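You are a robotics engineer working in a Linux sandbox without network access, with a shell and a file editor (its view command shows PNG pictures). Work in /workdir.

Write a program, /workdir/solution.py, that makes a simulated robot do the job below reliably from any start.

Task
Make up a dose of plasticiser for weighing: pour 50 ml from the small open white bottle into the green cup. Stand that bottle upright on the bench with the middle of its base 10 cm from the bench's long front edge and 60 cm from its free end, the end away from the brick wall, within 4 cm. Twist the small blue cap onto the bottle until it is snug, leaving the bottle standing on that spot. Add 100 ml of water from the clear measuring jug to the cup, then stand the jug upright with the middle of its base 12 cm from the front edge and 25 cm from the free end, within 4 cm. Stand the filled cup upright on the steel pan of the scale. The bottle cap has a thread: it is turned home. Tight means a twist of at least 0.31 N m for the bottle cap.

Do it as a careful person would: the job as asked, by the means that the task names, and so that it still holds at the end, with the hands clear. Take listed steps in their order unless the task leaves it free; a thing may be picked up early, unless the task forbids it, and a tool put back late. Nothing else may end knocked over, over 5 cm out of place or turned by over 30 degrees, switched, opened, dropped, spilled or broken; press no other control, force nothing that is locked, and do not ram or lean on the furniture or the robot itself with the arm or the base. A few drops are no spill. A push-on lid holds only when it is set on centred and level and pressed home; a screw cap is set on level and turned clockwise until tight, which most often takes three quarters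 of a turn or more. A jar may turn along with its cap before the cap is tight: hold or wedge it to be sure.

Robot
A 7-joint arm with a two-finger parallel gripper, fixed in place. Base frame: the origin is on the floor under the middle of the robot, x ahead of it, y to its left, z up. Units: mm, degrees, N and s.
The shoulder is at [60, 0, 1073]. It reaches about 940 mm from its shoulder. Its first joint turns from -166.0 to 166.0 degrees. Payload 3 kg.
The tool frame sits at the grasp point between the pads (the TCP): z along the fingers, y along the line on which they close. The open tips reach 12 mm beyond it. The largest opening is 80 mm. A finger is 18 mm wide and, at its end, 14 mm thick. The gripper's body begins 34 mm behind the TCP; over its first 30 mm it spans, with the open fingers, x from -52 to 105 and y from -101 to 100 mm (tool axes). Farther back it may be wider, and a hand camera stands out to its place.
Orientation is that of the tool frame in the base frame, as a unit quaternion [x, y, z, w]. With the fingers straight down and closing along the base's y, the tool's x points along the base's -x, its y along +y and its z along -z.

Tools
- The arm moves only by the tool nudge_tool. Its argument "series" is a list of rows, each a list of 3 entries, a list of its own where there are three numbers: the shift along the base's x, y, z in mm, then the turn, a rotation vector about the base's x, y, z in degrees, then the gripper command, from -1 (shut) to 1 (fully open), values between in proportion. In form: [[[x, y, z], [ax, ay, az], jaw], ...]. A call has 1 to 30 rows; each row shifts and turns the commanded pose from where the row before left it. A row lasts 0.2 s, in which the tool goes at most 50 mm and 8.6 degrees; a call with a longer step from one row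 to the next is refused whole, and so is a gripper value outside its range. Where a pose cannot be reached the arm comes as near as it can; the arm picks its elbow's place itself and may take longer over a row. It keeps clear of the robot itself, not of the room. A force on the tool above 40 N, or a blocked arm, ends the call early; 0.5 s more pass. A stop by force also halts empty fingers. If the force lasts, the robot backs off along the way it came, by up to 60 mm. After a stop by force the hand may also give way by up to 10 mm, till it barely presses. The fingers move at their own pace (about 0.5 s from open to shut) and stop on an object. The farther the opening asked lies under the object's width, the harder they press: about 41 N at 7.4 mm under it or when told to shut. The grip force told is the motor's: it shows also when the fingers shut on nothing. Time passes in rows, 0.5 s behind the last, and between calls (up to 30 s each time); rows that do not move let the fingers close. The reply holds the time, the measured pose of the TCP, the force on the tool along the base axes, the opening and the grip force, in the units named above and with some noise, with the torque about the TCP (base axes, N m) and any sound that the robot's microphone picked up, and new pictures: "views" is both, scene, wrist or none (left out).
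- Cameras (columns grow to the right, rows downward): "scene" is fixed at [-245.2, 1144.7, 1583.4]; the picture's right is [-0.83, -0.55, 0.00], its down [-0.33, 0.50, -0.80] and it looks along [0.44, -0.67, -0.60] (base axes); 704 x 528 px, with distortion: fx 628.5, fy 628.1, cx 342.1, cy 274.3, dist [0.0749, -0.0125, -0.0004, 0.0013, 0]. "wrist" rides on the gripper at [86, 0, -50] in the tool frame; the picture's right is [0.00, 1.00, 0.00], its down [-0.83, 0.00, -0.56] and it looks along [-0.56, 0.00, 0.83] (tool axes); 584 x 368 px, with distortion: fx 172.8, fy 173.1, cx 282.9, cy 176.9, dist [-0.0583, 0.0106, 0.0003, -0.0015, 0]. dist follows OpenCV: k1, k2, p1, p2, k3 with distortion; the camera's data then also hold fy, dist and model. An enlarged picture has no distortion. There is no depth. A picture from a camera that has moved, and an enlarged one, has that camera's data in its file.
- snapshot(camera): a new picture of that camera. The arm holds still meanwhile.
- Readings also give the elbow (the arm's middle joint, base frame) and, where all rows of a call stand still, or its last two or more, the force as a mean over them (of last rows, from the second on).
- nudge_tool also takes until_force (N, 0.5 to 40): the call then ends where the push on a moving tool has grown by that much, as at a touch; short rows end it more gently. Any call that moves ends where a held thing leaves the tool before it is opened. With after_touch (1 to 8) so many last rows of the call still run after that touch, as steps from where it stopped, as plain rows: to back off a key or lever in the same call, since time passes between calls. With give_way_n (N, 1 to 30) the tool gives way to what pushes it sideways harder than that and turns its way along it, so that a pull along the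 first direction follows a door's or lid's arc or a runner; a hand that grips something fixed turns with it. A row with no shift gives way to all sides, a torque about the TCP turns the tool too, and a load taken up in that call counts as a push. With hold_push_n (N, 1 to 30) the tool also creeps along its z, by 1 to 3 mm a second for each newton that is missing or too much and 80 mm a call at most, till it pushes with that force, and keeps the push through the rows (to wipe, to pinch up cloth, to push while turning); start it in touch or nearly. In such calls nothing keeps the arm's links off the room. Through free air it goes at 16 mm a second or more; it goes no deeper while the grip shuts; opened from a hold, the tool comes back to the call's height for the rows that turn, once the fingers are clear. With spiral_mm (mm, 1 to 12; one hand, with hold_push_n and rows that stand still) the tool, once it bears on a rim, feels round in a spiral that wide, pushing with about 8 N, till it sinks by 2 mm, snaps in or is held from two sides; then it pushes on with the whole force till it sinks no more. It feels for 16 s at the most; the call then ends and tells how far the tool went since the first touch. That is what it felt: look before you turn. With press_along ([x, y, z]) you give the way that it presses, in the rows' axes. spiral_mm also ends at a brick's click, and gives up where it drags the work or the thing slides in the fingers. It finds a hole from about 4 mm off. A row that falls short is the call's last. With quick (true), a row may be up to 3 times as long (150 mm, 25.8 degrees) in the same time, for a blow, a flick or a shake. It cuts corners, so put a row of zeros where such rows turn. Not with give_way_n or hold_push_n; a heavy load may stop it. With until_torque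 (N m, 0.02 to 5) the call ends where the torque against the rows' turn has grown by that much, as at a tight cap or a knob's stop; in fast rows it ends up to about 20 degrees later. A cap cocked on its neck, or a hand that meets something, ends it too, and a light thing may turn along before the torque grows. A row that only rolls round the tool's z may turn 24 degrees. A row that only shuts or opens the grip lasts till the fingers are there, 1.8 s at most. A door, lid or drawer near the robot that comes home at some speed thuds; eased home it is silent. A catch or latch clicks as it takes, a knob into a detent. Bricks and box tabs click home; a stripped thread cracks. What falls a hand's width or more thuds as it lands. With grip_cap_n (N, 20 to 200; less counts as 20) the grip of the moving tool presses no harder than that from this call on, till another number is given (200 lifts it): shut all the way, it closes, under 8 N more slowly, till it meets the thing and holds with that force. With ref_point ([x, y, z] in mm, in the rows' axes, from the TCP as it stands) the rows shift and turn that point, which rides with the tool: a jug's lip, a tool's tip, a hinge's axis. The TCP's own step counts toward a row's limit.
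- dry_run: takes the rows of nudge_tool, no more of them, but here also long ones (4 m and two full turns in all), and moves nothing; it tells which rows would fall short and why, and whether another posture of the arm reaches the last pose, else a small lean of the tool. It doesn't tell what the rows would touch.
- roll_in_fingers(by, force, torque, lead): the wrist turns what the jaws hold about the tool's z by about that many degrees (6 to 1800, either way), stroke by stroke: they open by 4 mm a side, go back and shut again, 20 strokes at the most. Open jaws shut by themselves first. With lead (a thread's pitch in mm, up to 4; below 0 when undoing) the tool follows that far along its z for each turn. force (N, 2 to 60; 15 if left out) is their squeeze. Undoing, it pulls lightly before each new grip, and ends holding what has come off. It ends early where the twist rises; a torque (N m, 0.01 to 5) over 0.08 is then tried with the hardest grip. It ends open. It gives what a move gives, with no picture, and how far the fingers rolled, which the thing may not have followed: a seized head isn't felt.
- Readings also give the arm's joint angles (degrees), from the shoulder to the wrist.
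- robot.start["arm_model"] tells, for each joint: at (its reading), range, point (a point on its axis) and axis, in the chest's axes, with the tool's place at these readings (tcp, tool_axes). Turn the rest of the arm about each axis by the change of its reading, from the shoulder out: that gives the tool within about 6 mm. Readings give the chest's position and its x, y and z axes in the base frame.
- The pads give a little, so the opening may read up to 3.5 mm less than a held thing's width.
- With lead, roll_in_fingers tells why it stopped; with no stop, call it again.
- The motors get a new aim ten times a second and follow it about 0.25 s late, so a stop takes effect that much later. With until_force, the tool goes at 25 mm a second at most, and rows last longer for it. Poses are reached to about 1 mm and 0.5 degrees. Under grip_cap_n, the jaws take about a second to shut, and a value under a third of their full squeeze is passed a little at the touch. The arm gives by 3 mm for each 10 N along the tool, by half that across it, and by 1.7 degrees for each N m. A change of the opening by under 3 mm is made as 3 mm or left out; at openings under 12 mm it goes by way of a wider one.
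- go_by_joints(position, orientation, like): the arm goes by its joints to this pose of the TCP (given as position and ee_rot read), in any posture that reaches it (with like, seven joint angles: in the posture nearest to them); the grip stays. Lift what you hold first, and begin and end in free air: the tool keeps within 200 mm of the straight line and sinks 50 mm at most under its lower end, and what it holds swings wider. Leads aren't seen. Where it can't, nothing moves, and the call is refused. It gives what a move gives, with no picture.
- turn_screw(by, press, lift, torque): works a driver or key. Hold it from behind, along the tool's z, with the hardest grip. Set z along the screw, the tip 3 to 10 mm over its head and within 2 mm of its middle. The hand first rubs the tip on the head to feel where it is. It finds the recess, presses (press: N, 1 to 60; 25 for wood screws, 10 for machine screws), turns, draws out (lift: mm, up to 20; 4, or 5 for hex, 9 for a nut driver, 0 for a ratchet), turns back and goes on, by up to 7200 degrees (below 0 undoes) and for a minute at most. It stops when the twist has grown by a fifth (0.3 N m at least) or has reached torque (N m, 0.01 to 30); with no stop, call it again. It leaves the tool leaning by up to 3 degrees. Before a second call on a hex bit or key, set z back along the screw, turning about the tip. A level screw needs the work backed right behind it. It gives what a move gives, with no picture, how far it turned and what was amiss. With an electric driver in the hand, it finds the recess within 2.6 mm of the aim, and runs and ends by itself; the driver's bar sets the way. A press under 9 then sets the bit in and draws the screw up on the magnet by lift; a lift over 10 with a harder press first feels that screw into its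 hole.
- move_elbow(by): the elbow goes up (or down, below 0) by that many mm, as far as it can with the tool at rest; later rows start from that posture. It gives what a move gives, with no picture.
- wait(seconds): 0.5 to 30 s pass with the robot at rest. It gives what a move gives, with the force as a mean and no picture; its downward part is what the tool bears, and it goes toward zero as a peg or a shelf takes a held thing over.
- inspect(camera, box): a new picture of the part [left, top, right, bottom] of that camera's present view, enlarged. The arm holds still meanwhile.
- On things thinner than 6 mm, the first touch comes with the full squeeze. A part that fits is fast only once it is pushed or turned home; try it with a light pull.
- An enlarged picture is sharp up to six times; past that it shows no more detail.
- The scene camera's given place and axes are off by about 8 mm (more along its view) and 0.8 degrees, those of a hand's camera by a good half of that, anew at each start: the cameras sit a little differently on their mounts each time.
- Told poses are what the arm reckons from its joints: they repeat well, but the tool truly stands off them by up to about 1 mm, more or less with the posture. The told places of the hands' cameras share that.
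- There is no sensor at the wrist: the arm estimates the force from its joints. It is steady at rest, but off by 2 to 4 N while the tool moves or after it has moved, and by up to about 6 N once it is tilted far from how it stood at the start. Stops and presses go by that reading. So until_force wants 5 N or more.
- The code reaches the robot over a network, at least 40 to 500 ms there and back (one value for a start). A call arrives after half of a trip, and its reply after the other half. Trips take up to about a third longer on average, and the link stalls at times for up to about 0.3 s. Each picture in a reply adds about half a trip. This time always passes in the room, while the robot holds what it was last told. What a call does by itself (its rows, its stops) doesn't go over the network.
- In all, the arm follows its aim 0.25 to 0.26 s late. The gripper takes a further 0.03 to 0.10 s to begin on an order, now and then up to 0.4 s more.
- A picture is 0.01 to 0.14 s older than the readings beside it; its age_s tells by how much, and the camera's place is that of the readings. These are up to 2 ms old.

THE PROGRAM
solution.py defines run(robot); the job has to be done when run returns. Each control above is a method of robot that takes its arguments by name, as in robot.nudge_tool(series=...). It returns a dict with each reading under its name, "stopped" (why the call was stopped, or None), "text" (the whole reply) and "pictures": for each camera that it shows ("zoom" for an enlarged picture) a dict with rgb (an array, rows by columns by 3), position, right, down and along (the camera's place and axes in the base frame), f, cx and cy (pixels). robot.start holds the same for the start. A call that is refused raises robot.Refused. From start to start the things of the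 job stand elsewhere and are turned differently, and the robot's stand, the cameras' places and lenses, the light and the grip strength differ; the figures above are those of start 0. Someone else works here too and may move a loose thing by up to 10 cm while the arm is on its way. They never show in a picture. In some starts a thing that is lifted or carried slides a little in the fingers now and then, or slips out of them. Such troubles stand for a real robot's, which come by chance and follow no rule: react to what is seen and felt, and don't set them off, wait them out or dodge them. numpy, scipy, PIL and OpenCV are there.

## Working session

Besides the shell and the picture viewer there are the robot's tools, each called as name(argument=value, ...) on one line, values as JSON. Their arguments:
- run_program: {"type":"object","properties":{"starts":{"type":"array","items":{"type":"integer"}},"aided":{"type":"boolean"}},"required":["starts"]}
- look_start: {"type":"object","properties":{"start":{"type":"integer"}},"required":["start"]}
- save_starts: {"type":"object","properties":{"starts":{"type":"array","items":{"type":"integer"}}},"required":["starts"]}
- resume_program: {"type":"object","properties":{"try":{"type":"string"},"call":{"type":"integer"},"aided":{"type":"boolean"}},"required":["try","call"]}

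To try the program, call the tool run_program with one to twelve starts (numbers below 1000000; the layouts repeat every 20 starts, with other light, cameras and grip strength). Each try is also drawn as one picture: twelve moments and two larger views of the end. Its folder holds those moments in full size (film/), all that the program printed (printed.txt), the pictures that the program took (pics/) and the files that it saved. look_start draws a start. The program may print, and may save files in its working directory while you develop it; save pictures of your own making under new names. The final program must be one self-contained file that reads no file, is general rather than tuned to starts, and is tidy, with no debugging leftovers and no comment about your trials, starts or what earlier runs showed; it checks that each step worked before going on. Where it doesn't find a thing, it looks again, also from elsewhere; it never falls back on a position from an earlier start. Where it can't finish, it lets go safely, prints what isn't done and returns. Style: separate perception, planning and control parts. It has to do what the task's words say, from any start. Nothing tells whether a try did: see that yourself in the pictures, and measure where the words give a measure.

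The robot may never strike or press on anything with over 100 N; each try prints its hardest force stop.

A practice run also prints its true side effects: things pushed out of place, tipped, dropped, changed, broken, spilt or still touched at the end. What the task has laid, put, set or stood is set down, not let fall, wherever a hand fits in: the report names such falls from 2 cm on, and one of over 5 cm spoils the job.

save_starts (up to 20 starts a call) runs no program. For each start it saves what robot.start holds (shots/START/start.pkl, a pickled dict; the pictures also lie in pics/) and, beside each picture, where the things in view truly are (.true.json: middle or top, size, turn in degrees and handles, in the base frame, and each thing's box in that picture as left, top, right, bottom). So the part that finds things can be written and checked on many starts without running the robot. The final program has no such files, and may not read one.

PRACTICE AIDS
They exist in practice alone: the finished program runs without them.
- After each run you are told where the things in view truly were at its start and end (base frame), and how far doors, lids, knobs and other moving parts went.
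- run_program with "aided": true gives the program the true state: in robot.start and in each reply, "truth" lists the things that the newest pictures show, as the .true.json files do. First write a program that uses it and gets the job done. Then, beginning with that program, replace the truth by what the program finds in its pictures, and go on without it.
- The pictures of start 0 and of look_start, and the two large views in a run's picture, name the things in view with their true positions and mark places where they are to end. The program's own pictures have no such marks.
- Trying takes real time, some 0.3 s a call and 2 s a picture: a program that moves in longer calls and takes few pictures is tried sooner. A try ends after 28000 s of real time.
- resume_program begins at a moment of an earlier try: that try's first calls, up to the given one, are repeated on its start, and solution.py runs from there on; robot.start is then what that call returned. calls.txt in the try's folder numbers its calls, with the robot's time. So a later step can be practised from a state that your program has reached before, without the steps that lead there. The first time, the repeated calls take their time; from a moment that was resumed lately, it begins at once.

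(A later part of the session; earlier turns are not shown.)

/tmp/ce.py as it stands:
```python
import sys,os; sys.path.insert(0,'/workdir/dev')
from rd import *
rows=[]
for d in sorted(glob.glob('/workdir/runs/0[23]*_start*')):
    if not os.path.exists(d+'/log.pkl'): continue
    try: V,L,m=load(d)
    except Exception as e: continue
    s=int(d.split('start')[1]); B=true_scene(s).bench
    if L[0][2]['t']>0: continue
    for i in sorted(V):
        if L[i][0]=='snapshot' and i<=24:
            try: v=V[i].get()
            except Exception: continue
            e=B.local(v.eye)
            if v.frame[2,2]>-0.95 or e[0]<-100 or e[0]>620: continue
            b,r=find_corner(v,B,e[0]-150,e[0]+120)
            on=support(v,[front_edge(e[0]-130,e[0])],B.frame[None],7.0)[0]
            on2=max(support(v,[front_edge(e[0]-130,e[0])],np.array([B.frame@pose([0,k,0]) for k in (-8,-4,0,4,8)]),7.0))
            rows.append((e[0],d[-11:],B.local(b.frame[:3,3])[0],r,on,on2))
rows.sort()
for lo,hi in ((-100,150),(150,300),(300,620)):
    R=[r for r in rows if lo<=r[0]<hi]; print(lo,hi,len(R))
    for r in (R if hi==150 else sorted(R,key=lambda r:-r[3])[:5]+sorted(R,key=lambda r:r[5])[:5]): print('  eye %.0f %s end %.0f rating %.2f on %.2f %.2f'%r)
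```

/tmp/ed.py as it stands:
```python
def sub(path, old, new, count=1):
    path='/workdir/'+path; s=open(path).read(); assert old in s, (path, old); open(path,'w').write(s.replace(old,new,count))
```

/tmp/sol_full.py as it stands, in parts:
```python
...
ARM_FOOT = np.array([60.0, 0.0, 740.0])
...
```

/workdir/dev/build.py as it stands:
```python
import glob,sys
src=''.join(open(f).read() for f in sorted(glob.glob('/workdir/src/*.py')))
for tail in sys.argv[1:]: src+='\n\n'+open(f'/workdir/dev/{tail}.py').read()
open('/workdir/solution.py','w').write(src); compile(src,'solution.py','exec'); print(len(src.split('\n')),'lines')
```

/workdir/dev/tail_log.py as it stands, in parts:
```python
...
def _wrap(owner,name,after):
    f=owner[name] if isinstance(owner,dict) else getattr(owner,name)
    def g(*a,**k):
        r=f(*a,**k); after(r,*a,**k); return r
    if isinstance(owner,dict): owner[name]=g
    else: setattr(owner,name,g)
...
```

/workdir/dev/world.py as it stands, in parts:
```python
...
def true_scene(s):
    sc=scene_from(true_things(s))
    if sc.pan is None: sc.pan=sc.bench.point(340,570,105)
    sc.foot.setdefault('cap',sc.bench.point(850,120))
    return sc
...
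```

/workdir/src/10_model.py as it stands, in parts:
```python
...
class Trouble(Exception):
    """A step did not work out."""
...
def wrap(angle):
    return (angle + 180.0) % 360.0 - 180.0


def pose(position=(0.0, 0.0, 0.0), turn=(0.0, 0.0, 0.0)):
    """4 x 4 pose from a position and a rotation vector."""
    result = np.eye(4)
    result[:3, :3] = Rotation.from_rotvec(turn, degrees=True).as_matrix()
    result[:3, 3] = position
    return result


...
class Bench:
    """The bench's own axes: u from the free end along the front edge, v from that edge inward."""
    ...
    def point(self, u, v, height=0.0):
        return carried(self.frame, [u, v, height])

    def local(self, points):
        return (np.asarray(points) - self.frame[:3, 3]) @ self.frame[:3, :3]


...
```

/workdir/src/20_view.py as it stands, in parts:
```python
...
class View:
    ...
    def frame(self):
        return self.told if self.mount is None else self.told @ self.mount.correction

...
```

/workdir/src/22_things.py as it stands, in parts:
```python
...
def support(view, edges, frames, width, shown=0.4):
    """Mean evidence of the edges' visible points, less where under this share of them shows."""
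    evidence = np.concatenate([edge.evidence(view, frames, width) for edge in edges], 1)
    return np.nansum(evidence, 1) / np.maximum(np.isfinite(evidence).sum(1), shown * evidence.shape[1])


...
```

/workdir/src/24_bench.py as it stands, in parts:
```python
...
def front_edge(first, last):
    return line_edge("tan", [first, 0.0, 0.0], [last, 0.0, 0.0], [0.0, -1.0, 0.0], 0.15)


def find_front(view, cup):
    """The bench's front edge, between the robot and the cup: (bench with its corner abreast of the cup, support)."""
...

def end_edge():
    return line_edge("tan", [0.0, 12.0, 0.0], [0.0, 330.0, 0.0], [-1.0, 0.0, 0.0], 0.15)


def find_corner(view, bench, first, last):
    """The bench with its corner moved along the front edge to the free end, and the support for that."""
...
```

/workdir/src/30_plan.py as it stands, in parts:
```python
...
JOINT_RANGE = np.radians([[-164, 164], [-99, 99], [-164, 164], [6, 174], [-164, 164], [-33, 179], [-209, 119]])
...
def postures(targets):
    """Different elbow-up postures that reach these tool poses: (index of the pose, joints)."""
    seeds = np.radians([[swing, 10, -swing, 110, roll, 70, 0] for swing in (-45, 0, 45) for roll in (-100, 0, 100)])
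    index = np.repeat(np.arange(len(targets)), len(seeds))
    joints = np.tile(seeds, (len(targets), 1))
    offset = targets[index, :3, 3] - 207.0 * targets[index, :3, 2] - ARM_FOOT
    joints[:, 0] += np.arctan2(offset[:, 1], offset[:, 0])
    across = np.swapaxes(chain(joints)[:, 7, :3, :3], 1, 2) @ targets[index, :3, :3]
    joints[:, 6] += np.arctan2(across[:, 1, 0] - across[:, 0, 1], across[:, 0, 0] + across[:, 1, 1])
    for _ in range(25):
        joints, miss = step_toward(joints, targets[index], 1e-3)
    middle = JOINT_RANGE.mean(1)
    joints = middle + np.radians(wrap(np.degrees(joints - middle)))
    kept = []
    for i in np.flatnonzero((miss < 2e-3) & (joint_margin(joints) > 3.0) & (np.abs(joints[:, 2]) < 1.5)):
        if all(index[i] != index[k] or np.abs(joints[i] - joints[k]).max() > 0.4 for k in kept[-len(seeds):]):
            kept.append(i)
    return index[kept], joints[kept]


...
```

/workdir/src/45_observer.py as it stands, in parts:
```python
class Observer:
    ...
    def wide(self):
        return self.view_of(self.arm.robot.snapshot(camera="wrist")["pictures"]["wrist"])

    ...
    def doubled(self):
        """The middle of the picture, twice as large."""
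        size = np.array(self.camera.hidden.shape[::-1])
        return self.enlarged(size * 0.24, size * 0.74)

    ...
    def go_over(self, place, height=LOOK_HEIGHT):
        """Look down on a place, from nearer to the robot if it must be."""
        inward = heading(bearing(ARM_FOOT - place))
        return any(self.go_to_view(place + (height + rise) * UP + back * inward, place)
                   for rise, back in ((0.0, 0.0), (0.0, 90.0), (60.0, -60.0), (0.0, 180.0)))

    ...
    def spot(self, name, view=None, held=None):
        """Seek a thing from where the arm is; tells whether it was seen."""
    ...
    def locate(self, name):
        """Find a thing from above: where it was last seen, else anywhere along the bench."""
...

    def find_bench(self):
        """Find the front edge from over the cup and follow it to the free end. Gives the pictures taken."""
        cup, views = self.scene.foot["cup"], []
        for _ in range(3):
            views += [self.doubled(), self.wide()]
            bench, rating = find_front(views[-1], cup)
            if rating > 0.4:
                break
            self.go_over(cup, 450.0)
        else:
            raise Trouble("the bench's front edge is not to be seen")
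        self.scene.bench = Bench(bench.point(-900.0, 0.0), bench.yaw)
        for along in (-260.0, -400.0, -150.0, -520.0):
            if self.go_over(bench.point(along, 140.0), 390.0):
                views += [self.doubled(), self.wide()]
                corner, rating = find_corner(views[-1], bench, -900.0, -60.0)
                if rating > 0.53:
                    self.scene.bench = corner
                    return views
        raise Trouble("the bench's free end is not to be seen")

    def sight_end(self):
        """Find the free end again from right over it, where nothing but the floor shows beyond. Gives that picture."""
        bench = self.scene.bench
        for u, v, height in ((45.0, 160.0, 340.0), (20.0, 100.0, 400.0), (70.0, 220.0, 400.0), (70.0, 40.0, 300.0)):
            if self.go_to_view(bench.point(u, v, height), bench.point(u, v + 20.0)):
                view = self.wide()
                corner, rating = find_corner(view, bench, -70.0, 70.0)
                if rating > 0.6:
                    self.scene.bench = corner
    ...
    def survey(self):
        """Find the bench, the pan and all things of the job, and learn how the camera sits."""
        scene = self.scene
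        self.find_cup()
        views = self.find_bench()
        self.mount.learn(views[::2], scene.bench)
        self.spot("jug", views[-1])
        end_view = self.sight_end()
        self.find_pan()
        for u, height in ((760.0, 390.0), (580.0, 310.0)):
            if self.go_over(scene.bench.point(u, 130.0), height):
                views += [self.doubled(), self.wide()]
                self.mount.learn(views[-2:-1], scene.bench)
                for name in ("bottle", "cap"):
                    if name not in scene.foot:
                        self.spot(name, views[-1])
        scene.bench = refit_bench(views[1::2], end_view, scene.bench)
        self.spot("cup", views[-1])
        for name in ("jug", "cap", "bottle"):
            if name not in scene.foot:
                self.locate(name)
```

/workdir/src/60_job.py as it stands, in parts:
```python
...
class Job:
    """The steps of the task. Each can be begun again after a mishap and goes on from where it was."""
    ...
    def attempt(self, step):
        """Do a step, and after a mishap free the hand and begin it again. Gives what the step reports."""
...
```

```bash
cd /workdir && cat dev/world.py dev/rd.py | head -120; cat src/22_things.py | head -120
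```

```text
import sys; sys.path.insert(0,'/workdir/dev')
from lib import *
import json
def true_things(s):
    seen={}
    for c in ('scene','wrist'):
        for t in json.load(open(f'/workdir/shots/{s%20}/pics/000_{c}.true.json'))['things']: seen[t['name']]=t
    return seen
def scene_from(t,scene=None):
    scene=scene or Scene()
    if 'front of the bench' in t and scene.bench is None:
        f=t['front of the bench']; yaw=f['yaw']
        top=np.array(f['top'],float)
        for y in (yaw,yaw+180):
            b=Bench(top-900*heading(y)-130*heading(y+90),y)
            if b.local([0,0,0])[1]<0: scene.bench=b
    if 'bench scale pan' in t: scene.pan=np.array(t['bench scale pan']['top'],float)
    for n,k in (('plasticiser bottle','bottle'),('mixing cup','cup'),('measuring jug','jug'),('bottle cap','cap')):
        if n in t:
            p=np.array(t[n]['centre'],float); p[2]=t[n]['foot_top_z'][0]
            if k=='jug': p-=14.3*heading(t[n]['yaw']); scene.yaw[k]=wrap(t[n]['yaw']+180)
            scene.foot[k]=p
    return scene
def true_scene(s):
    sc=scene_from(true_things(s))
    if sc.pan is None: sc.pan=sc.bench.point(340,570,105)
    sc.foot.setdefault('cap',sc.bench.point(850,120))
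    return sc
def start_scene(robot):
    sc=scene_from({t['name']:t for t in robot.start['truth']})
    if sc.pan is None: sc.pan=sc.bench.point(340,570,105)
    sc.foot.setdefault('cap',sc.bench.point(850,120))
    return sc
from data import *
def load(d,err=None):
    """log-indexed views: {log index: View}, log"""
    L=pickle.load(open(d+'/log.pkl','rb')); files=sorted(glob.glob(d+'/pics/*.png'))
    m=Mount(np.linalg.inv(tool_of(L[0][2]))@camera_pose(L[0][2]['cams']['wrist']) if 'wrist' in L[0][2]['cams'] else WRIST_CAMERA)
    if err is not None: m.error=np.array(err,float); m.correction=pose(m.error[:3],m.error[3:])
    out={}; k=0; last=None
    class Lazy:
        def __init__(s,f,p,r): s.f,s.p,s.r=f,p,r
        def get(s):
            p=dict(s.p); p['rgb']=np.array(Image.open(s.f).convert('RGB'))
            v=View(p,m,s.r['finger_gap']); v.rgb=p['rgb']; v.file=s.f; v.reading=s.r; return v
    for i,(n,kw,r) in enumerate(L):
        if 'position' in r: last=r
        for c in sorted(r['cams']):
            f=files[k]; k+=1
            if c!='scene': out[i]=Lazy(f,r['cams'][c],last)
    return out,L,m
def draw(v,pts,img=None,col=(255,0,0),scale=2):
    if img is None: img=cv2.resize(v.rgb,None,fx=scale,fy=scale,interpolation=cv2.INTER_CUBIC)
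    px=(v.project(np.asarray(pts))+0.5)*scale-0.5
    for x,y in px.reshape(-1,2): cv2.circle(img,(int(round(x)),int(round(y))),1,col,-1)
    return img
def save(img,f): Image.fromarray(img).save(f)


# ---- finding the round things

# Rings that give a thing away from above: channel, height, (radius, weight) pairs, the contrast that counts fully.
RINGS = {
    "cup": [("green", 85.0, ((46.0, 1.0), (58.0, -1.0)), 0.3), ("green", 85.0, ((25.0, 1.0), (85.0, -1.0)), 0.3)],
    "cap": [("blue", 16.0, ((14.0, 1.0), (25.0, -1.0)), 0.4)],
    "bottle": [("light", 160.0, ((6.0, -1.0), (16.0, 1.0)), 1.0), ("pale", 115.0, ((31.0, 1.0), (40.0, -1.0)), 0.25)],
}
# The channel in which a thing stands out from its ground, the contrast that counts fully, the height it shows from.
STANDS_OUT = {"cup": ("green", 0.45, 45.0), "cap": ("blue", 0.8, 0.0), "bottle": ("white", 0.3, 0.0)}
LEAST_SUPPORT = {"cup": 0.5, "cap": 0.55, "bottle": 0.55, "jug": 0.4}
JUG_RIM = np.array([[0, 70.0], [6, 69.3], [12, 66.6], [18, 63.9], [24, 61.5], [30, 60.1], [38, 59.3], [48, 58.9]])
MOUTH_RADIUS = 14.8


def placed(points, frames):
    """Points of a thing with the thing in each of these poses: (poses, points, 3)."""
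    return points @ np.swapaxes(frames[:, :3, :3], 1, 2) + frames[:, None, :3, 3]


class Edge:
    """Points along an edge of a thing, and how a channel changes across it."""

    STEP = ((-1.0, 1.0), (1.0, -1.0))
    LINE = ((-1.0, -0.6), (0.0, 1.0), (1.0, -0.4))

    def __init__(self, channel, points, outward, full, taps=STEP, signed=True):
        self.channel, self.points, self.outward = channel, points, outward
        self.full, self.taps, self.signed = full, taps, signed

    def evidence(self, view, frames, width):
        """From -1 to 1 for each point (NaN if unseen), with the thing in each of these poses."""
        contrast = sum(weight * view.sample(self.channel, placed(self.points + offset * width * self.outward, frames))
                       for offset, weight in self.taps)
        return np.tanh((contrast if self.signed else np.abs(contrast)) / self.full * 1.2)


class Contour:
    """Points along lines of a thing that show by their direction alone, whatever their colour."""

    def __init__(self, lines):
        self.points = np.vstack([(line[1:] + line[:-1]) / 2.0 for line in lines])
        self.tangents = np.vstack([np.diff(line, axis=0) / 4.0 for line in lines])

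    def keep(self, chosen):
        self.points, self.tangents = self.points[chosen], self.tangents[chosen]
        return self

    def evidence(self, view, frames, scale):
        return view.alignment(placed(self.points, frames), self.tangents @ np.swapaxes(frames[:, :3, :3], 1, 2), scale)


def support(view, edges, frames, width, shown=0.4):
    """Mean evidence of the edges' visible points, less where under this share of them shows."""
    evidence = np.concatenate([edge.evidence(view, frames, width) for edge in edges], 1)
    return np.nansum(evidence, 1) / np.maximum(np.isfinite(evidence).sum(1), shown * evidence.shape[1])


def is_hidden(name, points, eye, reach):
    """Whether the lines of sight through these points pass through the thing, within this reach of them."""
    sights = (eye - points) / np.linalg.norm(eye - points, axis=1, keepdims=True)
    along = points[:, None] + reach[:, None] * sights[:, None]
    radius = np.interp(along[..., 2], OUTLINE[name][:, 1], OUTLINE[name][:, 0], left=0.0, right=0.0)
    return (np.hypot(along[..., 0], along[..., 1]) < radius).any(1)


def flanks(name, eye, spacing):
    """The lines where a round thing's wall turns away from an eye in the thing's frame."""
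    lines = []
    for (r0, h0), (r1, h1) in zip(OUTLINE[name], OUTLINE[name][1:]):
        cosine = (r0 + (r1 - r0) / (h1 - h0) * (eye[2] - h0)) / max(np.hypot(*eye[:2]), 1e-6)
        for side in (-1.0, 1.0) if abs(cosine) < 1.0 else ():
            radial = heading(bearing(eye) + side * np.degrees(np.arccos(cosine)))
            lines.append(np.linspace(r0 * radial + h0 * UP, r1 * radial + h1 * UP, int((h1 - h0) / spacing) + 2)[1:-1])
    return lines


def silhouette(name, eye):
    """The edge between a round thing and its ground, for an eye in the thing's frame."""
    channel, full, lowest = STANDS_OUT[name]
    count = 48 if name == "cap" else 72
    points = np.vstack([circle(radius, count) + height * UP for radius, height in OUTLINE[name]] + flanks(name, eye, 5.0))
    outward = heading(np.degrees(np.arctan2(points[:, 1], points[:, 0])))
    facing = np.abs((outward * (eye - points)).sum(1)) / np.linalg.norm(eye - points, axis=1)
    free = ~is_hidden(name, points + 1.5 * outward, eye, np.arange(-200.0, 200.0)) & (facing < 0.85) & (points[:, 2] >= lowest)
    return Edge(channel, points[free], outward[free], full)


def jug_rim(angles):
    return np.interp(np.abs(wrap(angles)), *JUG_RIM.T)[:, None] * heading(angles) + HEIGHT["jug"] * UP


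def ring(radius, height, count):
    return radius * heading(np.linspace(0.0, 360.0, count + 1)) + height * UP


def jug_lines(foot=True):
    handle = [np.linspace([-90.0, y, 132.0], [-62.0, y, 132.0], 12) for y in (-9.0, 9.0)]
    return handle + [jug_rim(np.linspace(0.0, 360.0, 145))] + ([ring(50.0, 1.0, 48)] if foot else [])


def jug_contour(eye, foot=True):
    return Contour(flanks("jug", eye, 3.0) + jug_lines(foot))


def jug_marks():
    """The edges that tell which way the jug points: its rim with the spout, and its handle."""
    rim = jug_rim(np.r_[np.arange(-45.0, 45.0, 2.5), np.arange(45.0, 315.0, 5.0)])
    outward = np.cross(np.roll(rim, -1, 0) - np.roll(rim, 1, 0), UP)
    outward /= np.linalg.norm(outward, axis=1, keepdims=True)
    sides = np.array([[x, y, 135.0] for x in np.arange(-92.0, -63.0, 2.5) for y in (-JUG_HANDLE[2], JUG_HANDLE[2])])
    return [Edge("light", rim, outward, 0.06, Edge.LINE),
            Edge("pale", sides, sides * [0.0, 1.0 / JUG_HANDLE[2], 0.0], 0.12, signed=False)]


def eye_in(frame, view):
    return carried(np.linalg.inv(frame), view.eye)
```

```bash
cd /workdir && python3 - <<'E'
import sys; sys.path.insert(0,'dev')
from rd import *
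for s in range(20):
    S=true_scene(s); B=S.bench
    print(s,'yaw %.0f'%B.yaw,'robot',B.local(ARM_FOOT)[:2].round(),{k:B.local(v)[:2].round().tolist() for k,v in S.foot.items()},'pan',B.local(S.pan)[:2].round())
E
python3 /tmp/ce.py
```

```text
0 yaw 0 robot [ 260. -310.] {'bottle': [761.0, 150.0], 'cup': [480.0, 130.0], 'jug': [325.0, 138.0], 'cap': [850.0, 120.0]} pan [340. 570.]
1 yaw 0 robot [ 210. -260.] {'bottle': [744.0, 145.0], 'cup': [457.0, 162.0], 'jug': [225.0, 184.0], 'cap': [850.0, 120.0]} pan [340. 582.]
2 yaw 0 robot [ 260. -260.] {'bottle': [763.0, 126.0], 'cup': [475.0, 215.0], 'jug': [273.0, 191.0], 'cap': [850.0, 120.0]} pan [340. 594.]
3 yaw 0 robot [ 210. -310.] {'bottle': [750.0, 140.0], 'cup': [480.0, 140.0], 'jug': [321.0, 140.0], 'cap': [850.0, 120.0]} pan [340. 580.]
4 yaw -90 robot [ 200. -150.] {'bottle': [734.0, 155.0], 'cup': [480.0, 118.0], 'jug': [345.0, 110.0], 'cap': [850.0, 120.0]} pan [340. 558.]
5 yaw 0 robot [ 260. -310.] {'bottle': [747.0, 130.0], 'cup': [480.0, 116.0], 'jug': [345.0, 142.0], 'cap': [850.0, 120.0]} pan [340. 556.]
6 yaw 0 robot [ 310. -210.] {'bottle': [734.0, 119.0], 'cup': [480.0, 130.0], 'jug': [321.0, 130.0], 'cap': [850.0, 120.0]} pan [340. 570.]
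7 yaw 0 robot [ 210. -310.] {'bottle': [771.0, 148.0], 'cup': [480.0, 130.0], 'jug': [321.0, 130.0], 'cap': [850.0, 120.0]} pan [340. 570.]
8 yaw 0 robot [ 260. -310.] {'bottle': [738.0, 110.0], 'cup': [480.0, 130.0], 'jug': [321.0, 130.0], 'cap': [850.0, 120.0]} pan [340. 570.]
9 yaw 0 robot [ 310. -260.] {'bottle': [761.0, 113.0], 'cup': [480.0, 140.0], 'jug': [321.0, 140.0], 'cap': [850.0, 130.0]} pan [340. 580.]
10 yaw 0 robot [ 210. -210.] {'bottle': [734.0, 115.0], 'cup': [480.0, 113.0], 'jug': [323.0, 147.0], 'cap': [850.0, 120.0]} pan [340. 553.]
11 yaw -45 robot [ 293. -168.] {'bottle': [751.0, 111.0], 'cup': [500.0, 139.0], 'jug': [319.0, 118.0], 'cap': [850.0, 120.0]} pan [341. 551.]
12 yaw 0 robot [ 210. -260.] {'bottle': [742.0, 143.0], 'cup': [480.0, 154.0], 'jug': [229.0, 184.0], 'cap': [850.0, 120.0]} pan [340. 594.]
13 yaw 0 robot [ 260. -310.] {'bottle': [768.0, 145.0], 'cup': [480.0, 130.0], 'jug': [337.0, 172.0], 'cap': [850.0, 120.0]} pan [340. 570.]
14 yaw 0 robot [ 260. -310.] {'bottle': [739.0, 126.0], 'cup': [472.0, 90.0], 'jug': [306.0, 154.0], 'cap': [850.0, 120.0]} pan [340. 570.]
15 yaw -45 robot [ 592. -268.] {'bottle': [749.0, 109.0], 'cup': [471.0, 64.0], 'jug': [294.0, 67.0], 'cap': [850.0, 120.0]} pan [340. 550.]
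16 yaw 0 robot [ 260. -260.] {'bottle': [733.0, 121.0], 'cup': [480.0, 153.0], 'jug': [283.0, 190.0], 'cap': [850.0, 120.0]} pan [340. 593.]
17 yaw 0 robot [ 260. -310.] {'bottle': [735.0, 151.0], 'cup': [480.0, 130.0], 'jug': [334.0, 107.0], 'cap': [850.0, 120.0]} pan [340. 570.]
18 yaw 0 robot [ 260. -260.] {'bottle': [736.0, 143.0], 'cup': [480.0, 130.0], 'jug': [343.0, 79.0], 'cap': [850.0, 120.0]} pan [340. 570.]
19 yaw 0 robot [ 210. -210.] {'bottle': [750.0, 114.0], 'cup': [477.0, 129.0], 'jug': [303.0, 81.0], 'cap': [850.0, 120.0]} pan [340. 554.]
-100 150 10
  eye 8 034_start74 end -4 rating 0.89 on 0.11 0.11
  eye 16 034_start42 end -2 rating 0.84 on 0.19 0.19
  eye 26 034_start67 end -6 rating 0.75 on 0.32 0.34
  eye 31 034_start79 end 3 rating 0.87 on 0.26 0.27
  eye 34 035_start76 end -0 rating 0.91 on 0.28 0.28
  eye 34 034_start76 end -0 rating 0.90 on 0.28 0.28
  eye 38 034_start60 end 6 rating 0.88 on 0.26 0.26
  eye 40 034_start75 end -4 rating 0.85 on 0.00 0.14
  eye 46 034_start51 end -4 rating 0.95 on 0.38 0.38
  eye 78 030_start44 end 4 rating 0.72 on 0.52 0.52
150 300 39
  eye 150 /023_start6 end 4 rating 0.79 on 0.85 0.91
  eye 188 027_start21 end 294 rating 0.54 on 0.18 0.92
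  eye 219 032_start67 end 217 rating 0.36 on 0.32 0.76
  eye 224 035_start76 end 114 rating 0.36 on 0.91 0.93
  eye 224 034_start76 end 112 rating 0.36 on 0.91 0.94
  eye 219 033_start80 end 217 rating 0.27 on 0.69 0.70
  eye 211 034_start74 end 65 rating 0.29 on 0.56 0.72
  eye 220 031_start53 end 220 rating 0.23 on 0.72 0.72
  eye 218 034_start67 end 216 rating 0.35 on 0.32 0.73
  eye 217 034_start60 end 71 rating 0.33 on 0.73 0.73
300 620 102
  eye 577 033_start75 end 511 rating 0.62 on 0.36 0.36
  eye 483 033_start75 end 569 rating 0.60 on 0.19 0.33
  eye 484 034_start75 end 568 rating 0.60 on 0.18 0.33
  eye 483 033_start75 end 569 rating 0.60 on 0.19 0.35
  eye 485 034_start75 end 569 rating 0.59 on 0.18 0.33
  eye 483 033_start75 end 569 rating 0.60 on 0.19 0.33
  eye 485 034_start75 end 569 rating 0.59 on 0.18 0.33
  eye 484 034_start75 end 568 rating 0.60 on 0.18 0.33
  eye 483 033_start75 end 569 rating 0.60 on 0.19 0.35
  eye 577 033_start75 end 511 rating 0.62 on 0.36 0.36
```

```bash
cd /workdir && cp -r src src_bak5 && python3 - <<'E'
import sys; sys.path.insert(0,'/tmp')
from ed import sub
sub('src/45_observer.py','''    def find_bench(self):
        """Find the front edge from over the cup and follow it to the free end. Gives the pictures taken."""
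        cup, views = self.scene.foot["cup"], []
        for _ in range(3):
            views += [self.doubled(), self.wide()]
            bench, rating = find_front(views[-1], cup)
            if rating > 0.4:
                break
            self.go_over(cup, 450.0)
        else:
            raise Trouble("the bench's front edge is not to be seen")
        self.scene.bench = Bench(bench.point(-900.0, 0.0), bench.yaw)
        for along in (-260.0, -400.0, -150.0, -520.0):
            if self.go_over(bench.point(along, 140.0), 390.0):
                views += [self.doubled(), self.wide()]
                corner, rating = find_corner(views[-1], bench, -900.0, -60.0)
                if rating > 0.53:
                    self.scene.bench = corner
                    return views
        raise Trouble("the bench's free end is not to be seen")
''','''    def find_bench(self):
        """Find the front edge from over the cup and follow it to the free end. Gives the pictures taken.

        The arm goes on only as far as the edge is seen to run, since a rack stands beyond the end.
        """
        cup, views = self.scene.foot["cup"], []
        for _ in range(3):
            views += [self.doubled(), self.wide()]
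            bench, rating = find_front(views[-1], cup)
            if rating > 0.4:
                break
            self.go_over(cup, 450.0)
        else:
            raise Trouble("the bench's front edge is not to be seen")
        self.scene.bench = Bench(bench.point(-900.0, 0.0), bench.yaw)
        along = -260.0
        for _ in range(7):
            if not self.go_over(bench.point(along, 140.0), 390.0):
                break
            views += [self.doubled(), self.wide()]
            abreast = bench.local(views[-1].eye)[0]
            corner, rating = find_corner(views[-1], bench, abreast - 150.0, abreast + 120.0)
            if rating > 0.66:
                self.scene.bench = corner
                return views
            along -= 160.0 if front_support(views[-1], bench, abreast - 130.0, abreast) > 0.6 else 15.0
        self.scene.bench = None
        raise Trouble("the bench's free end is not to be seen")
''')
sub('src/45_observer.py','''        self.spot("jug", views[-1])
        end_view = self.sight_end()
''','''        end_view = self.sight_end()
        self.locate("jug")
''')
sub('src/45_observer.py','''        for name in ("jug", "cap", "bottle"):
            if name not in scene.foot:
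                self.locate(name)''','''        for name in ("cap", "bottle"):
            if name not in scene.foot:
                self.locate(name)''')
sub('src/24_bench.py','''def end_edge():''','''def front_support(view, bench, first, last):
    """How well the front edge shows along this stretch, if a little off its line."""
    frames = np.array([bench.frame @ pose([0.0, v, 0.0]) for v in np.arange(-12.0, 13.0, 4.0)])
    return support(view, [front_edge(first, last)], frames, 7.0).max()


def end_edge():''')
sub('src/30_plan.py','''    middle = JOINT_RANGE.mean(1)
    joints = middle + np.radians(wrap(np.degrees(joints - middle)))
''','''    middle = JOINT_RANGE[1:].mean(1)
    joints[:, 1:] = middle + np.radians(wrap(np.degrees(joints[:, 1:] - middle)))
''')
sub('src/30_plan.py','''"""Different elbow-up postures that reach these tool poses: (index of the pose, joints)."""''','''"""Different elbow-up postures that reach these tool poses, none round the back: (index of the pose, joints)."""''')
E
cat > dev/tail_survey.py <<'E'

_wrap(_G,'find_corner',lambda r,v,b,f,l: print('corner',r[0].frame[:2,3].round(),round(r[1],2),'eye',r[0].local(v.eye)[0].round(),end=' | '))
_wrap(_G,'front_support',lambda r,*a: print('on',round(r,2),end=' | '))
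def dev_run(robot):
    job=Job(robot); job.attempt(job.observer.survey); s=job.scene
    print(); print(s.bench.frame[:2,3].round(),round(s.bench.yaw,1),'t',round(job.arm.reading['t']))
E
python3 dev/build.py tail_log tail_survey
```

```text
2335 lines
```

run_program(starts=[69,75,51,44,21,32,26,74], aided=true)

```text
start 69: the program ran to its end; ended at 46 s after 36 calls; force stops 0; side effects: none; picture: runs/036_start69/film.png
truly, at the start (base frame, mm): plasticiser bottle middle [511.0, 373.0, 932.0], turned -51.0 degrees; mixing cup middle [230.0, 400.0, 893.0], turned 0.0 degrees; front of the bench top [650.0, 390.0, 850.0], turned 0.0 degrees; measuring jug middle [85.0, 400.0, 922.0], turned 0.0 degrees; bench scale pan top [90.0, 840.0, 955.0], turned 0.0 degrees; scrubbing brush middle [47.0, 580.0, 892.0], turned 2.0 degrees; bench scale tare button middle [150.0, 676.0, 914.0], slid to -0.0 (shut 0.0, open 2.0); masonry sponge middle [220.0, 580.0, 873.0]; bench scale middle [90.0, 820.0, 1060.0], turned 0.0 degrees
truly, at the end (base frame, mm): plasticiser bottle middle [511.0, 373.0, 932.0], turned -51.0 degrees; mixing cup middle [230.0, 400.0, 893.0], turned 0.0 degrees; front of the bench top [650.0, 390.0, 850.0], turned 0.0 degrees; measuring jug middle [85.0, 400.0, 922.0], turned 0.0 degrees; bench scale pan top [90.0, 840.0, 955.0], turned 0.0 degrees; mortar dropping middle [350.0, 580.0, 861.0], turned 100.0 degrees; bottle cap middle [600.0, 390.0, 858.0], turned 0.0 degrees; masonry sponge middle [220.0, 580.0, 873.0]; half brick middle [470.0, 615.0, 878.0], turned 8.0 degrees; bench scale tare button middle [150.0, 676.0, 914.0], slid to -0.0 (shut 0.0, open 2.0); scrubbing brush middle [47.0, 580.0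, 892.0], turned 2.0 degrees; face brick middle [660.0, 625.0, 878.0], turned -4.0 degrees
truly, parts that move: bench scale tare button slides from 0 (shut) to 2 (open) mm: -0 at the start, -0 to -0 on the way, -0 at the end; power isolator turns from -90 (shut) to 0 (open) degrees: 0 at the start, 0 to 0 on the way, 0 at the end; belt direction switch turns from -40 (shut) to 40 (open) degrees: 40 at the start, 40 to 40 on the way, 40 at the end; belt speed dial turns from -60 (shut) to 60 (open) degrees: 0 at the start, 0 to 0 on the way, 0 at the end; start button slides from 0 (shut) to 5 (open) mm: -0 at the start, -0 to -0 on the way, -0 at the end; stop button slides from 0 (shut) to 5 (open) mm: -0 at the start, -0 to -0 on the way, -0 at the end
corner [-25. 252.] 0.25 eye -0.0 | on 0.83 | corner [-240.  250.] 0.6 eye 54.0 | on 0.38 | corner [-244.  250.] 0.83 eye 44.0 | corner [-250.  250.] 0.7 eye 50.0 | 
[-250.  253.] 0.6 t 43

start 75: the program ran to its end; ended at 116 s after 90 calls; force stops 0; side effects: none; picture: runs/036_start75/film.png
truly, at the start (base frame, mm): plasticiser bottle middle [438.0, 156.0, 932.0], turned -45.0 degrees; mixing cup middle [209.0, 320.0, 893.0], turned -144.0 degrees; front of the bench top [559.0, 64.0, 850.0], turned -45.0 degrees; measuring jug middle [82.0, 462.0, 922.0], turned 105.0 degrees; bench scale pan top [460.0, 757.0, 955.0], turned -45.0 degrees; bottle cap middle [502.0, 78.0, 858.0], turned -45.0 degrees
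truly, at the end (base frame, mm): plasticiser bottle middle [438.0, 156.0, 932.0], turned -45.0 degrees; mixing cup middle [209.0, 320.0, 893.0], turned -144.0 degrees; front of the bench top [559.0, 64.0, 850.0], turned -45.0 degrees; measuring jug middle [82.0, 462.0, 922.0], turned 105.0 degrees; bench scale pan top [460.0, 757.0, 955.0], turned -45.0 degrees; mortar dropping middle [460.0, 389.0, 861.0], turned 55.0 degrees; masonry sponge middle [368.0, 481.0, 873.0]; half brick middle [569.0, 329.0, 878.0], turned -37.0 degrees; bottle cap middle [502.0, 78.0, 858.0], turned -45.0 degrees; bench scale tare button middle [386.0, 599.0, 914.0], slid to -0.0 (shut 0.0, open 2.0); scrubbing brush middle [245.0, 603.0, 892.0], turned -43.0 degrees; face brick middle [711.0, 202.0, 878.0], turned -49.0 degrees; power isolator middle [741.0, 515.0, 990.0], turned to 0.0 degrees (shut -90.0, open 0.0)
truly, parts that move: bench scale tare button slides from 0 (shut) to 2 (open) mm: -0 at the start, -0 to -0 on the way, -0 at the end; power isolator turns from -90 (shut) to 0 (open) degrees: 0 at the start, 0 to 0 on the way, 0 at the end; belt direction switch turns from -40 (shut) to 40 (open) degrees: 40 at the start, 40 to 40 on the way, 40 at the end; belt speed dial turns from -60 (shut) to 60 (open) degrees: 0 at the start, 0 to 0 on the way, 0 at the end; agitator switch turns from -40 (shut) to 40 (open) degrees: -40 at the start, -40 to -40 on the way, -40 at the end; spray bottle trigger turns from 0 (shut) to 20 (open) degrees: -0 at the start, -0 to -0 on the way, -0 at the end; start button slides from 0 (shut) to 5 (open) mm: -0 at the start, -0 to -0 on the way, -0 at the end
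corner [-23. 458.] 0.21 eye 6.0 | on 0.79 | corner [-172.  608.] 0.93 eye 58.0 | corner [-169.  605.] 0.66 eye 42.0 | Mishap: the jug is not to be seen.
corner [-87. 529.] 0.12 eye 110.0 | on 0.8 | corner [-165.  607.] 0.93 eye 66.0 | corner [-168.  610.] 0.88 eye 46.0 | 
[-172.  606.] -44.8 t 114

start 51: the program ran to its end; ended at 41 s after 36 calls; force stops 0; side effects: none; picture: runs/036_start51/film.png
truly, at the start (base frame, mm): plasticiser bottle middle [581.0, -126.0, 932.0], turned -45.0 degrees; mixing cup middle [424.0, 70.0, 893.0], turned 48.0 degrees; front of the bench top [700.0, -219.0, 850.0], turned -45.0 degrees; measuring jug middle [266.0, 184.0, 922.0], turned 177.0 degrees; bench scale pan top [602.0, 475.0, 955.0], turned -45.0 degrees; bottle cap middle [644.0, -204.0, 858.0], turned -45.0 degrees
truly, at the end (base frame, mm): plasticiser bottle middle [581.0, -126.0, 932.0], turned -45.0 degrees; mixing cup middle [424.0, 70.0, 893.0], turned 48.0 degrees; front of the bench top [700.0, -219.0, 850.0], turned -45.0 degrees; measuring jug middle [266.0, 184.0, 922.0], turned 177.0 degrees; bench scale pan top [602.0, 475.0, 955.0], turned -45.0 degrees; mortar dropping middle [602.0, 107.0, 861.0], turned 55.0 degrees; half brick middle [711.0, 47.0, 878.0], turned -37.0 degrees; masonry sponge middle [510.0, 199.0, 873.0]; bottle cap middle [644.0, -204.0, 858.0], turned -45.0 degrees; bench scale tare button middle [528.0, 317.0, 914.0], slid to -0.0 (shut 0.0, open 2.0); face brick middle [853.0, -80.0, 878.0], turned -49.0 degrees; scrubbing brush middle [387.0, 321.0, 892.0], turned -43.0 degrees
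truly, parts that move: bench scale tare button slides from 0 (shut) to 2 (open) mm: -0 at the start, -0 to -0 on the way, -0 at the end; mortar pump slides from 0 (shut) to 35 (open) mm: -0 at the start, -0 to -0 on the way, -0 at the end; power isolator turns from -90 (shut) to 0 (open) degrees: 0 at the start, 0 to 0 on the way, 0 at the end; belt direction switch turns from -40 (shut) to 40 (open) degrees: 40 at the start, 40 to 40 on the way, 40 at the end; start button slides from 0 (shut) to 5 (open) mm: -0 at the start, -0 to -0 on the way, -0 at the end
corner [ 51. 240.] 0.31 eye 126.0 | on 0.94 | corner [-29. 319.] 0.93 eye 78.0 | corner [-33. 323.] 0.92 eye 48.0 | 
[-32. 323.] -44.5 t 40

start 44: the program ran to its end; ended at 53 s after 44 calls; force stops 0; side effects: none; picture: runs/036_start44/film.png
truly, at the start (base frame, mm): plasticiser bottle middle [365.0, -534.0, 932.0], turned -48.0 degrees; mixing cup middle [328.0, -280.0, 893.0], turned -90.0 degrees; front of the bench top [340.0, -700.0, 850.0], turned -90.0 degrees; measuring jug middle [334.0, -143.0, 922.0], turned 8.0 degrees; bench scale pan top [768.0, -140.0, 955.0], turned -90.0 degrees; masonry sponge middle [508.0, -270.0, 873.0]; scrubbing brush middle [508.0, -97.0, 892.0], turned -88.0 degrees; bench scale tare button middle [604.0, -200.0, 914.0], slid to -0.0 (shut 0.0, open 2.0); mortar dropping middle [508.0, -400.0, 861.0], turned 10.0 degrees
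truly, at the end (base frame, mm): plasticiser bottle middle [365.0, -534.0, 932.0], turned -48.0 degrees; mixing cup middle [328.0, -280.0, 893.0], turned -90.0 degrees; front of the bench top [340.0, -700.0, 850.0], turned -90.0 degrees; measuring jug middle [334.0, -143.0, 922.0], turned 8.0 degrees; bench scale pan top [768.0, -140.0, 955.0], turned -90.0 degrees; mortar dropping middle [508.0, -400.0, 861.0], turned 10.0 degrees; half brick middle [543.0, -520.0, 878.0], turned -82.0 degrees; masonry sponge middle [508.0, -270.0, 873.0]; bottle cap middle [318.0, -650.0, 858.0], turned -90.0 degrees; bench scale tare button middle [604.0, -200.0, 914.0], slid to -0.0 (shut 0.0, open 2.0); face brick middle [553.0, -710.0, 878.0], turned -94.0 degrees; scrubbing brush middle [508.0, -97.0, 892.0], turned -88.0 degrees
truly, parts that move: bench scale tare button slides from 0 (shut) to 2 (open) mm: -0 at the start, -0 to -0 on the way, -0 at the end; belt direction switch turns from -40 (shut) to 40 (open) degrees: 40 at the start, 40 to 40 on the way, 40 at the end; power isolator turns from -90 (shut) to 0 (open) degrees: 0 at the start, 0 to 0 on the way, 0 at the end; belt speed dial turns from -60 (shut) to 60 (open) degrees: 0 at the start, 0 to 0 on the way, 0 at the end
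corner [204.  87.] 0.35 eye 106.0 | on 0.89 | corner [203. 197.] 0.63 eye 56.0 | on 0.44 | corner [203. 196.] 0.64 eye 40.0 | on 0.36 | corner [203. 199.] 0.83 eye 28.0 | corner [203. 199.] 0.79 eye 48.0 | 
[205. 201.] -89.6 t 52

start 21: the program ran to its end; ended at 43 s after 36 calls; force stops 0; side effects: none; picture: runs/036_start21/film.png
truly, at the start (base frame, mm): plasticiser bottle middle [594.0, 405.0, 932.0], turned 170.0 degrees; mixing cup middle [307.0, 422.0, 893.0], turned -81.0 degrees; front of the bench top [750.0, 390.0, 850.0], turned 0.0 degrees; measuring jug middle [89.0, 440.0, 922.0], turned -15.0 degrees; bench scale pan top [190.0, 842.0, 955.0], turned 0.0 degrees; scrubbing brush middle [147.0, 582.0, 892.0], turned 2.0 degrees; masonry sponge middle [320.0, 582.0, 873.0]; bench scale tare button middle [250.0, 678.0, 914.0], slid to -0.0 (shut 0.0, open 2.0); mortar dropping middle [450.0, 582.0, 861.0], turned 100.0 degrees; bench scale middle [190.0, 822.0, 1060.0], turned 0.0 degrees
truly, at the end (base frame, mm): plasticiser bottle middle [594.0, 405.0, 932.0], turned 170.0 degrees; mixing cup middle [307.0, 422.0, 893.0], turned -81.0 degrees; front of the bench top [750.0, 390.0, 850.0], turned 0.0 degrees; measuring jug middle [89.0, 440.0, 922.0], turned -15.0 degrees; mortar dropping middle [450.0, 582.0, 861.0], turned 100.0 degrees; bottle cap middle [700.0, 392.0, 858.0], turned 0.0 degrees; masonry sponge middle [320.0, 582.0, 873.0]; half brick middle [570.0, 617.0, 878.0], turned 8.0 degrees; bench scale tare button middle [250.0, 678.0, 914.0], slid to -0.0 (shut 0.0, open 2.0); scrubbing brush middle [147.0, 582.0, 892.0], turned 2.0 degrees; face brick middle [760.0, 627.0, 878.0], turned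 -4.0 degrees
truly, parts that move: bench scale tare button slides from 0 (shut) to 2 (open) mm: -0 at the start, -0 to -0 on the way, -0 at the end; mortar pump slides from 0 (shut) to 35 (open) mm: -0 at the start, -0 to -0 on the way, -0 at the end; power isolator turns from -90 (shut) to 0 (open) degrees: 0 at the start, 0 to 0 on the way, 0 at the end; belt direction switch turns from -40 (shut) to 40 (open) degrees: 40 at the start, 40 to 40 on the way, 40 at the end
corner [-22. 243.] 0.29 eye 64.0 | on 0.93 | corner [-141.  241.] 0.89 eye 22.0 | corner [-149.  241.] 0.63 eye 58.0 | 
[-150.  255.] 0.5 t 42

start 32: the program ran to its end; ended at 42 s after 36 calls; force stops 0; side effects: none; picture: runs/036_start32/film.png
truly, at the start (base frame, mm): plasticiser bottle middle [592.0, 403.0, 932.0], turned 137.0 degrees; mixing cup middle [330.0, 414.0, 893.0], turned 0.0 degrees; front of the bench top [750.0, 390.0, 850.0], turned 0.0 degrees; measuring jug middle [73.0, 431.0, 922.0], turned -116.0 degrees; bench scale pan top [190.0, 854.0, 955.0], turned 0.0 degrees
truly, at the end (base frame, mm): plasticiser bottle middle [592.0, 403.0, 932.0], turned 137.0 degrees; mixing cup middle [330.0, 414.0, 893.0], turned 0.0 degrees; front of the bench top [750.0, 390.0, 850.0], turned 0.0 degrees; measuring jug middle [73.0, 431.0, 922.0], turned -116.0 degrees; bench scale pan top [190.0, 854.0, 955.0], turned 0.0 degrees; mortar dropping middle [450.0, 594.0, 861.0], turned 100.0 degrees; bottle cap middle [700.0, 404.0, 858.0], turned 0.0 degrees; half brick middle [570.0, 629.0, 878.0], turned 8.0 degrees; masonry sponge middle [320.0, 594.0, 873.0]; bench scale tare button middle [250.0, 690.0, 914.0], slid to -0.0 (shut 0.0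, open 2.0); face brick middle [760.0, 639.0, 878.0], turned -4.0 degrees; scrubbing brush middle [147.0, 594.0, 892.0], turned 2.0 degrees
truly, parts that move: bench scale tare button slides from 0 (shut) to 2 (open) mm: -0 at the start, -0 to -0 on the way, -0 at the end; power isolator turns from -90 (shut) to 0 (open) degrees: 0 at the start, 0 to 0 on the way, 0 at the end; belt direction switch turns from -40 (shut) to 40 (open) degrees: 40 at the start, 40 to 40 on the way, 40 at the end
corner [130. 262.] 0.37 eye -60.0 | on 0.9 | corner [-146.  261.] 0.94 eye 56.0 | corner [-150.  261.] 0.92 eye 49.0 | 
[-151.  255.] 0.4 t 40

start 26: the program ran to its end; ended at 27 s after 31 calls; force stops 0; side effects: none; picture: runs/036_start26/film.png
truly, at the start (base frame, mm): plasticiser bottle middle [484.0, 329.0, 932.0], turned -120.0 degrees; mixing cup middle [230.0, 340.0, 893.0], turned 0.0 degrees; front of the bench top [650.0, 340.0, 850.0], turned 0.0 degrees; measuring jug middle [85.0, 340.0, 922.0], turned 0.0 degrees; bench scale pan top [90.0, 780.0, 955.0], turned 0.0 degrees; mortar dropping middle [350.0, 520.0, 861.0], turned 100.0 degrees; bottle cap middle [600.0, 330.0, 858.0], turned 0.0 degrees; half brick middle [470.0, 555.0, 878.0], turned 8.0 degrees; masonry sponge middle [220.0, 520.0, 873.0]
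truly, at the end (base frame, mm): plasticiser bottle middle [484.0, 329.0, 932.0], turned -120.0 degrees; mixing cup middle [230.0, 340.0, 893.0], turned 0.0 degrees; front of the bench top [650.0, 340.0, 850.0], turned 0.0 degrees; measuring jug middle [85.0, 340.0, 922.0], turned 0.0 degrees; bench scale pan top [90.0, 780.0, 955.0], turned 0.0 degrees; mortar dropping middle [350.0, 520.0, 861.0], turned 100.0 degrees; masonry sponge middle [220.0, 520.0, 873.0]; half brick middle [470.0, 555.0, 878.0], turned 8.0 degrees; bottle cap middle [600.0, 330.0, 858.0], turned 0.0 degrees; bench scale tare button middle [150.0, 616.0, 914.0], slid to -0.0 (shut 0.0, open 2.0); scrubbing brush middle [47.0, 520.0, 892.0], turned 2.0 degrees; face brick middle [660.0, 565.0, 878.0], turned -4.0 degrees; power isolator middle [460.0, 788.0, 990.0], turned to 0.0 degrees (shut -90.0, open 0.0)
truly, parts that move: bench scale tare button slides from 0 (shut) to 2 (open) mm: -0 at the start, -0 to -0 on the way, -0 at the end; power isolator turns from -90 (shut) to 0 (open) degrees: 0 at the start, 0 to 0 on the way, 0 at the end; mortar pump slides from 0 (shut) to 35 (open) mm: -0 at the start, -0 to -0 on the way, -0 at the end; belt direction switch turns from -40 (shut) to 40 (open) degrees: 40 at the start, 40 to 40 on the way, 40 at the end; start button slides from 0 (shut) to 5 (open) mm: -0 at the start, -0 to -0 on the way, -0 at the end
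corner [-134.  206.] 0.26 eye 112.0 | on 0.9 | corner [-248.  206.] 0.73 eye 66.0 | corner [-250.  206.] 0.89 eye 45.0 | 
[-248.  205.] 0.4 t 26

start 74: the program ran to its end; ended at 39 s after 32 calls; force stops 0; side effects: none; picture: runs/036_start74/film.png
truly, at the start (base frame, mm): plasticiser bottle middle [539.0, 436.0, 932.0], turned 73.0 degrees; mixing cup middle [272.0, 400.0, 893.0], turned 10.0 degrees; front of the bench top [700.0, 440.0, 850.0], turned 0.0 degrees; measuring jug middle [102.0, 450.0, 922.0], turned -107.0 degrees; bench scale pan top [140.0, 880.0, 955.0], turned 0.0 degrees
truly, at the end (base frame, mm): plasticiser bottle middle [539.0, 436.0, 932.0], turned 73.0 degrees; mixing cup middle [272.0, 400.0, 893.0], turned 10.0 degrees; front of the bench top [700.0, 440.0, 850.0], turned 0.0 degrees; measuring jug middle [102.0, 450.0, 922.0], turned -107.0 degrees; mortar dropping middle [400.0, 620.0, 861.0], turned 100.0 degrees; masonry sponge middle [270.0, 620.0, 873.0]; half brick middle [520.0, 655.0, 878.0], turned 8.0 degrees; bottle cap middle [650.0, 430.0, 858.0], turned 0.0 degrees; bench scale tare button middle [200.0, 716.0, 914.0], slid to -0.0 (shut 0.0, open 2.0); scrubbing brush middle [97.0, 620.0, 892.0], turned 2.0 degrees; face brick middle [710.0, 665.0, 878.0], turned -4.0 degrees; power isolator middle [510.0, 888.0, 990.0], turned to 0.0 degrees (shut -90.0, open 0.0)
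truly, parts that move: bench scale tare button slides from 0 (shut) to 2 (open) mm: -0 at the start, -0 to -0 on the way, -0 at the end; power isolator turns from -90 (shut) to 0 (open) degrees: 0 at the start, 0 to 0 on the way, 0 at the end; mortar pump slides from 0 (shut) to 35 (open) mm: -0 at the start, -0 to -0 on the way, -0 at the end; belt direction switch turns from -40 (shut) to 40 (open) degrees: 40 at the start, 40 to 40 on the way, 40 at the end; start button slides from 0 (shut) to 5 (open) mm: -0 at the start, -0 to -0 on the way, -0 at the end; stop button slides from 0 (shut) to 5 (open) mm: -0 at the start, -0 to -0 on the way, -0 at the end
corner [ 15. 311.] 0.29 eye -4.0 | on 0.73 | corner [-203.  309.] 0.91 eye 54.0 | corner [-199.  309.] 0.92 eye 40.0 | 
[-200.  305.] 0.4 t 37
```

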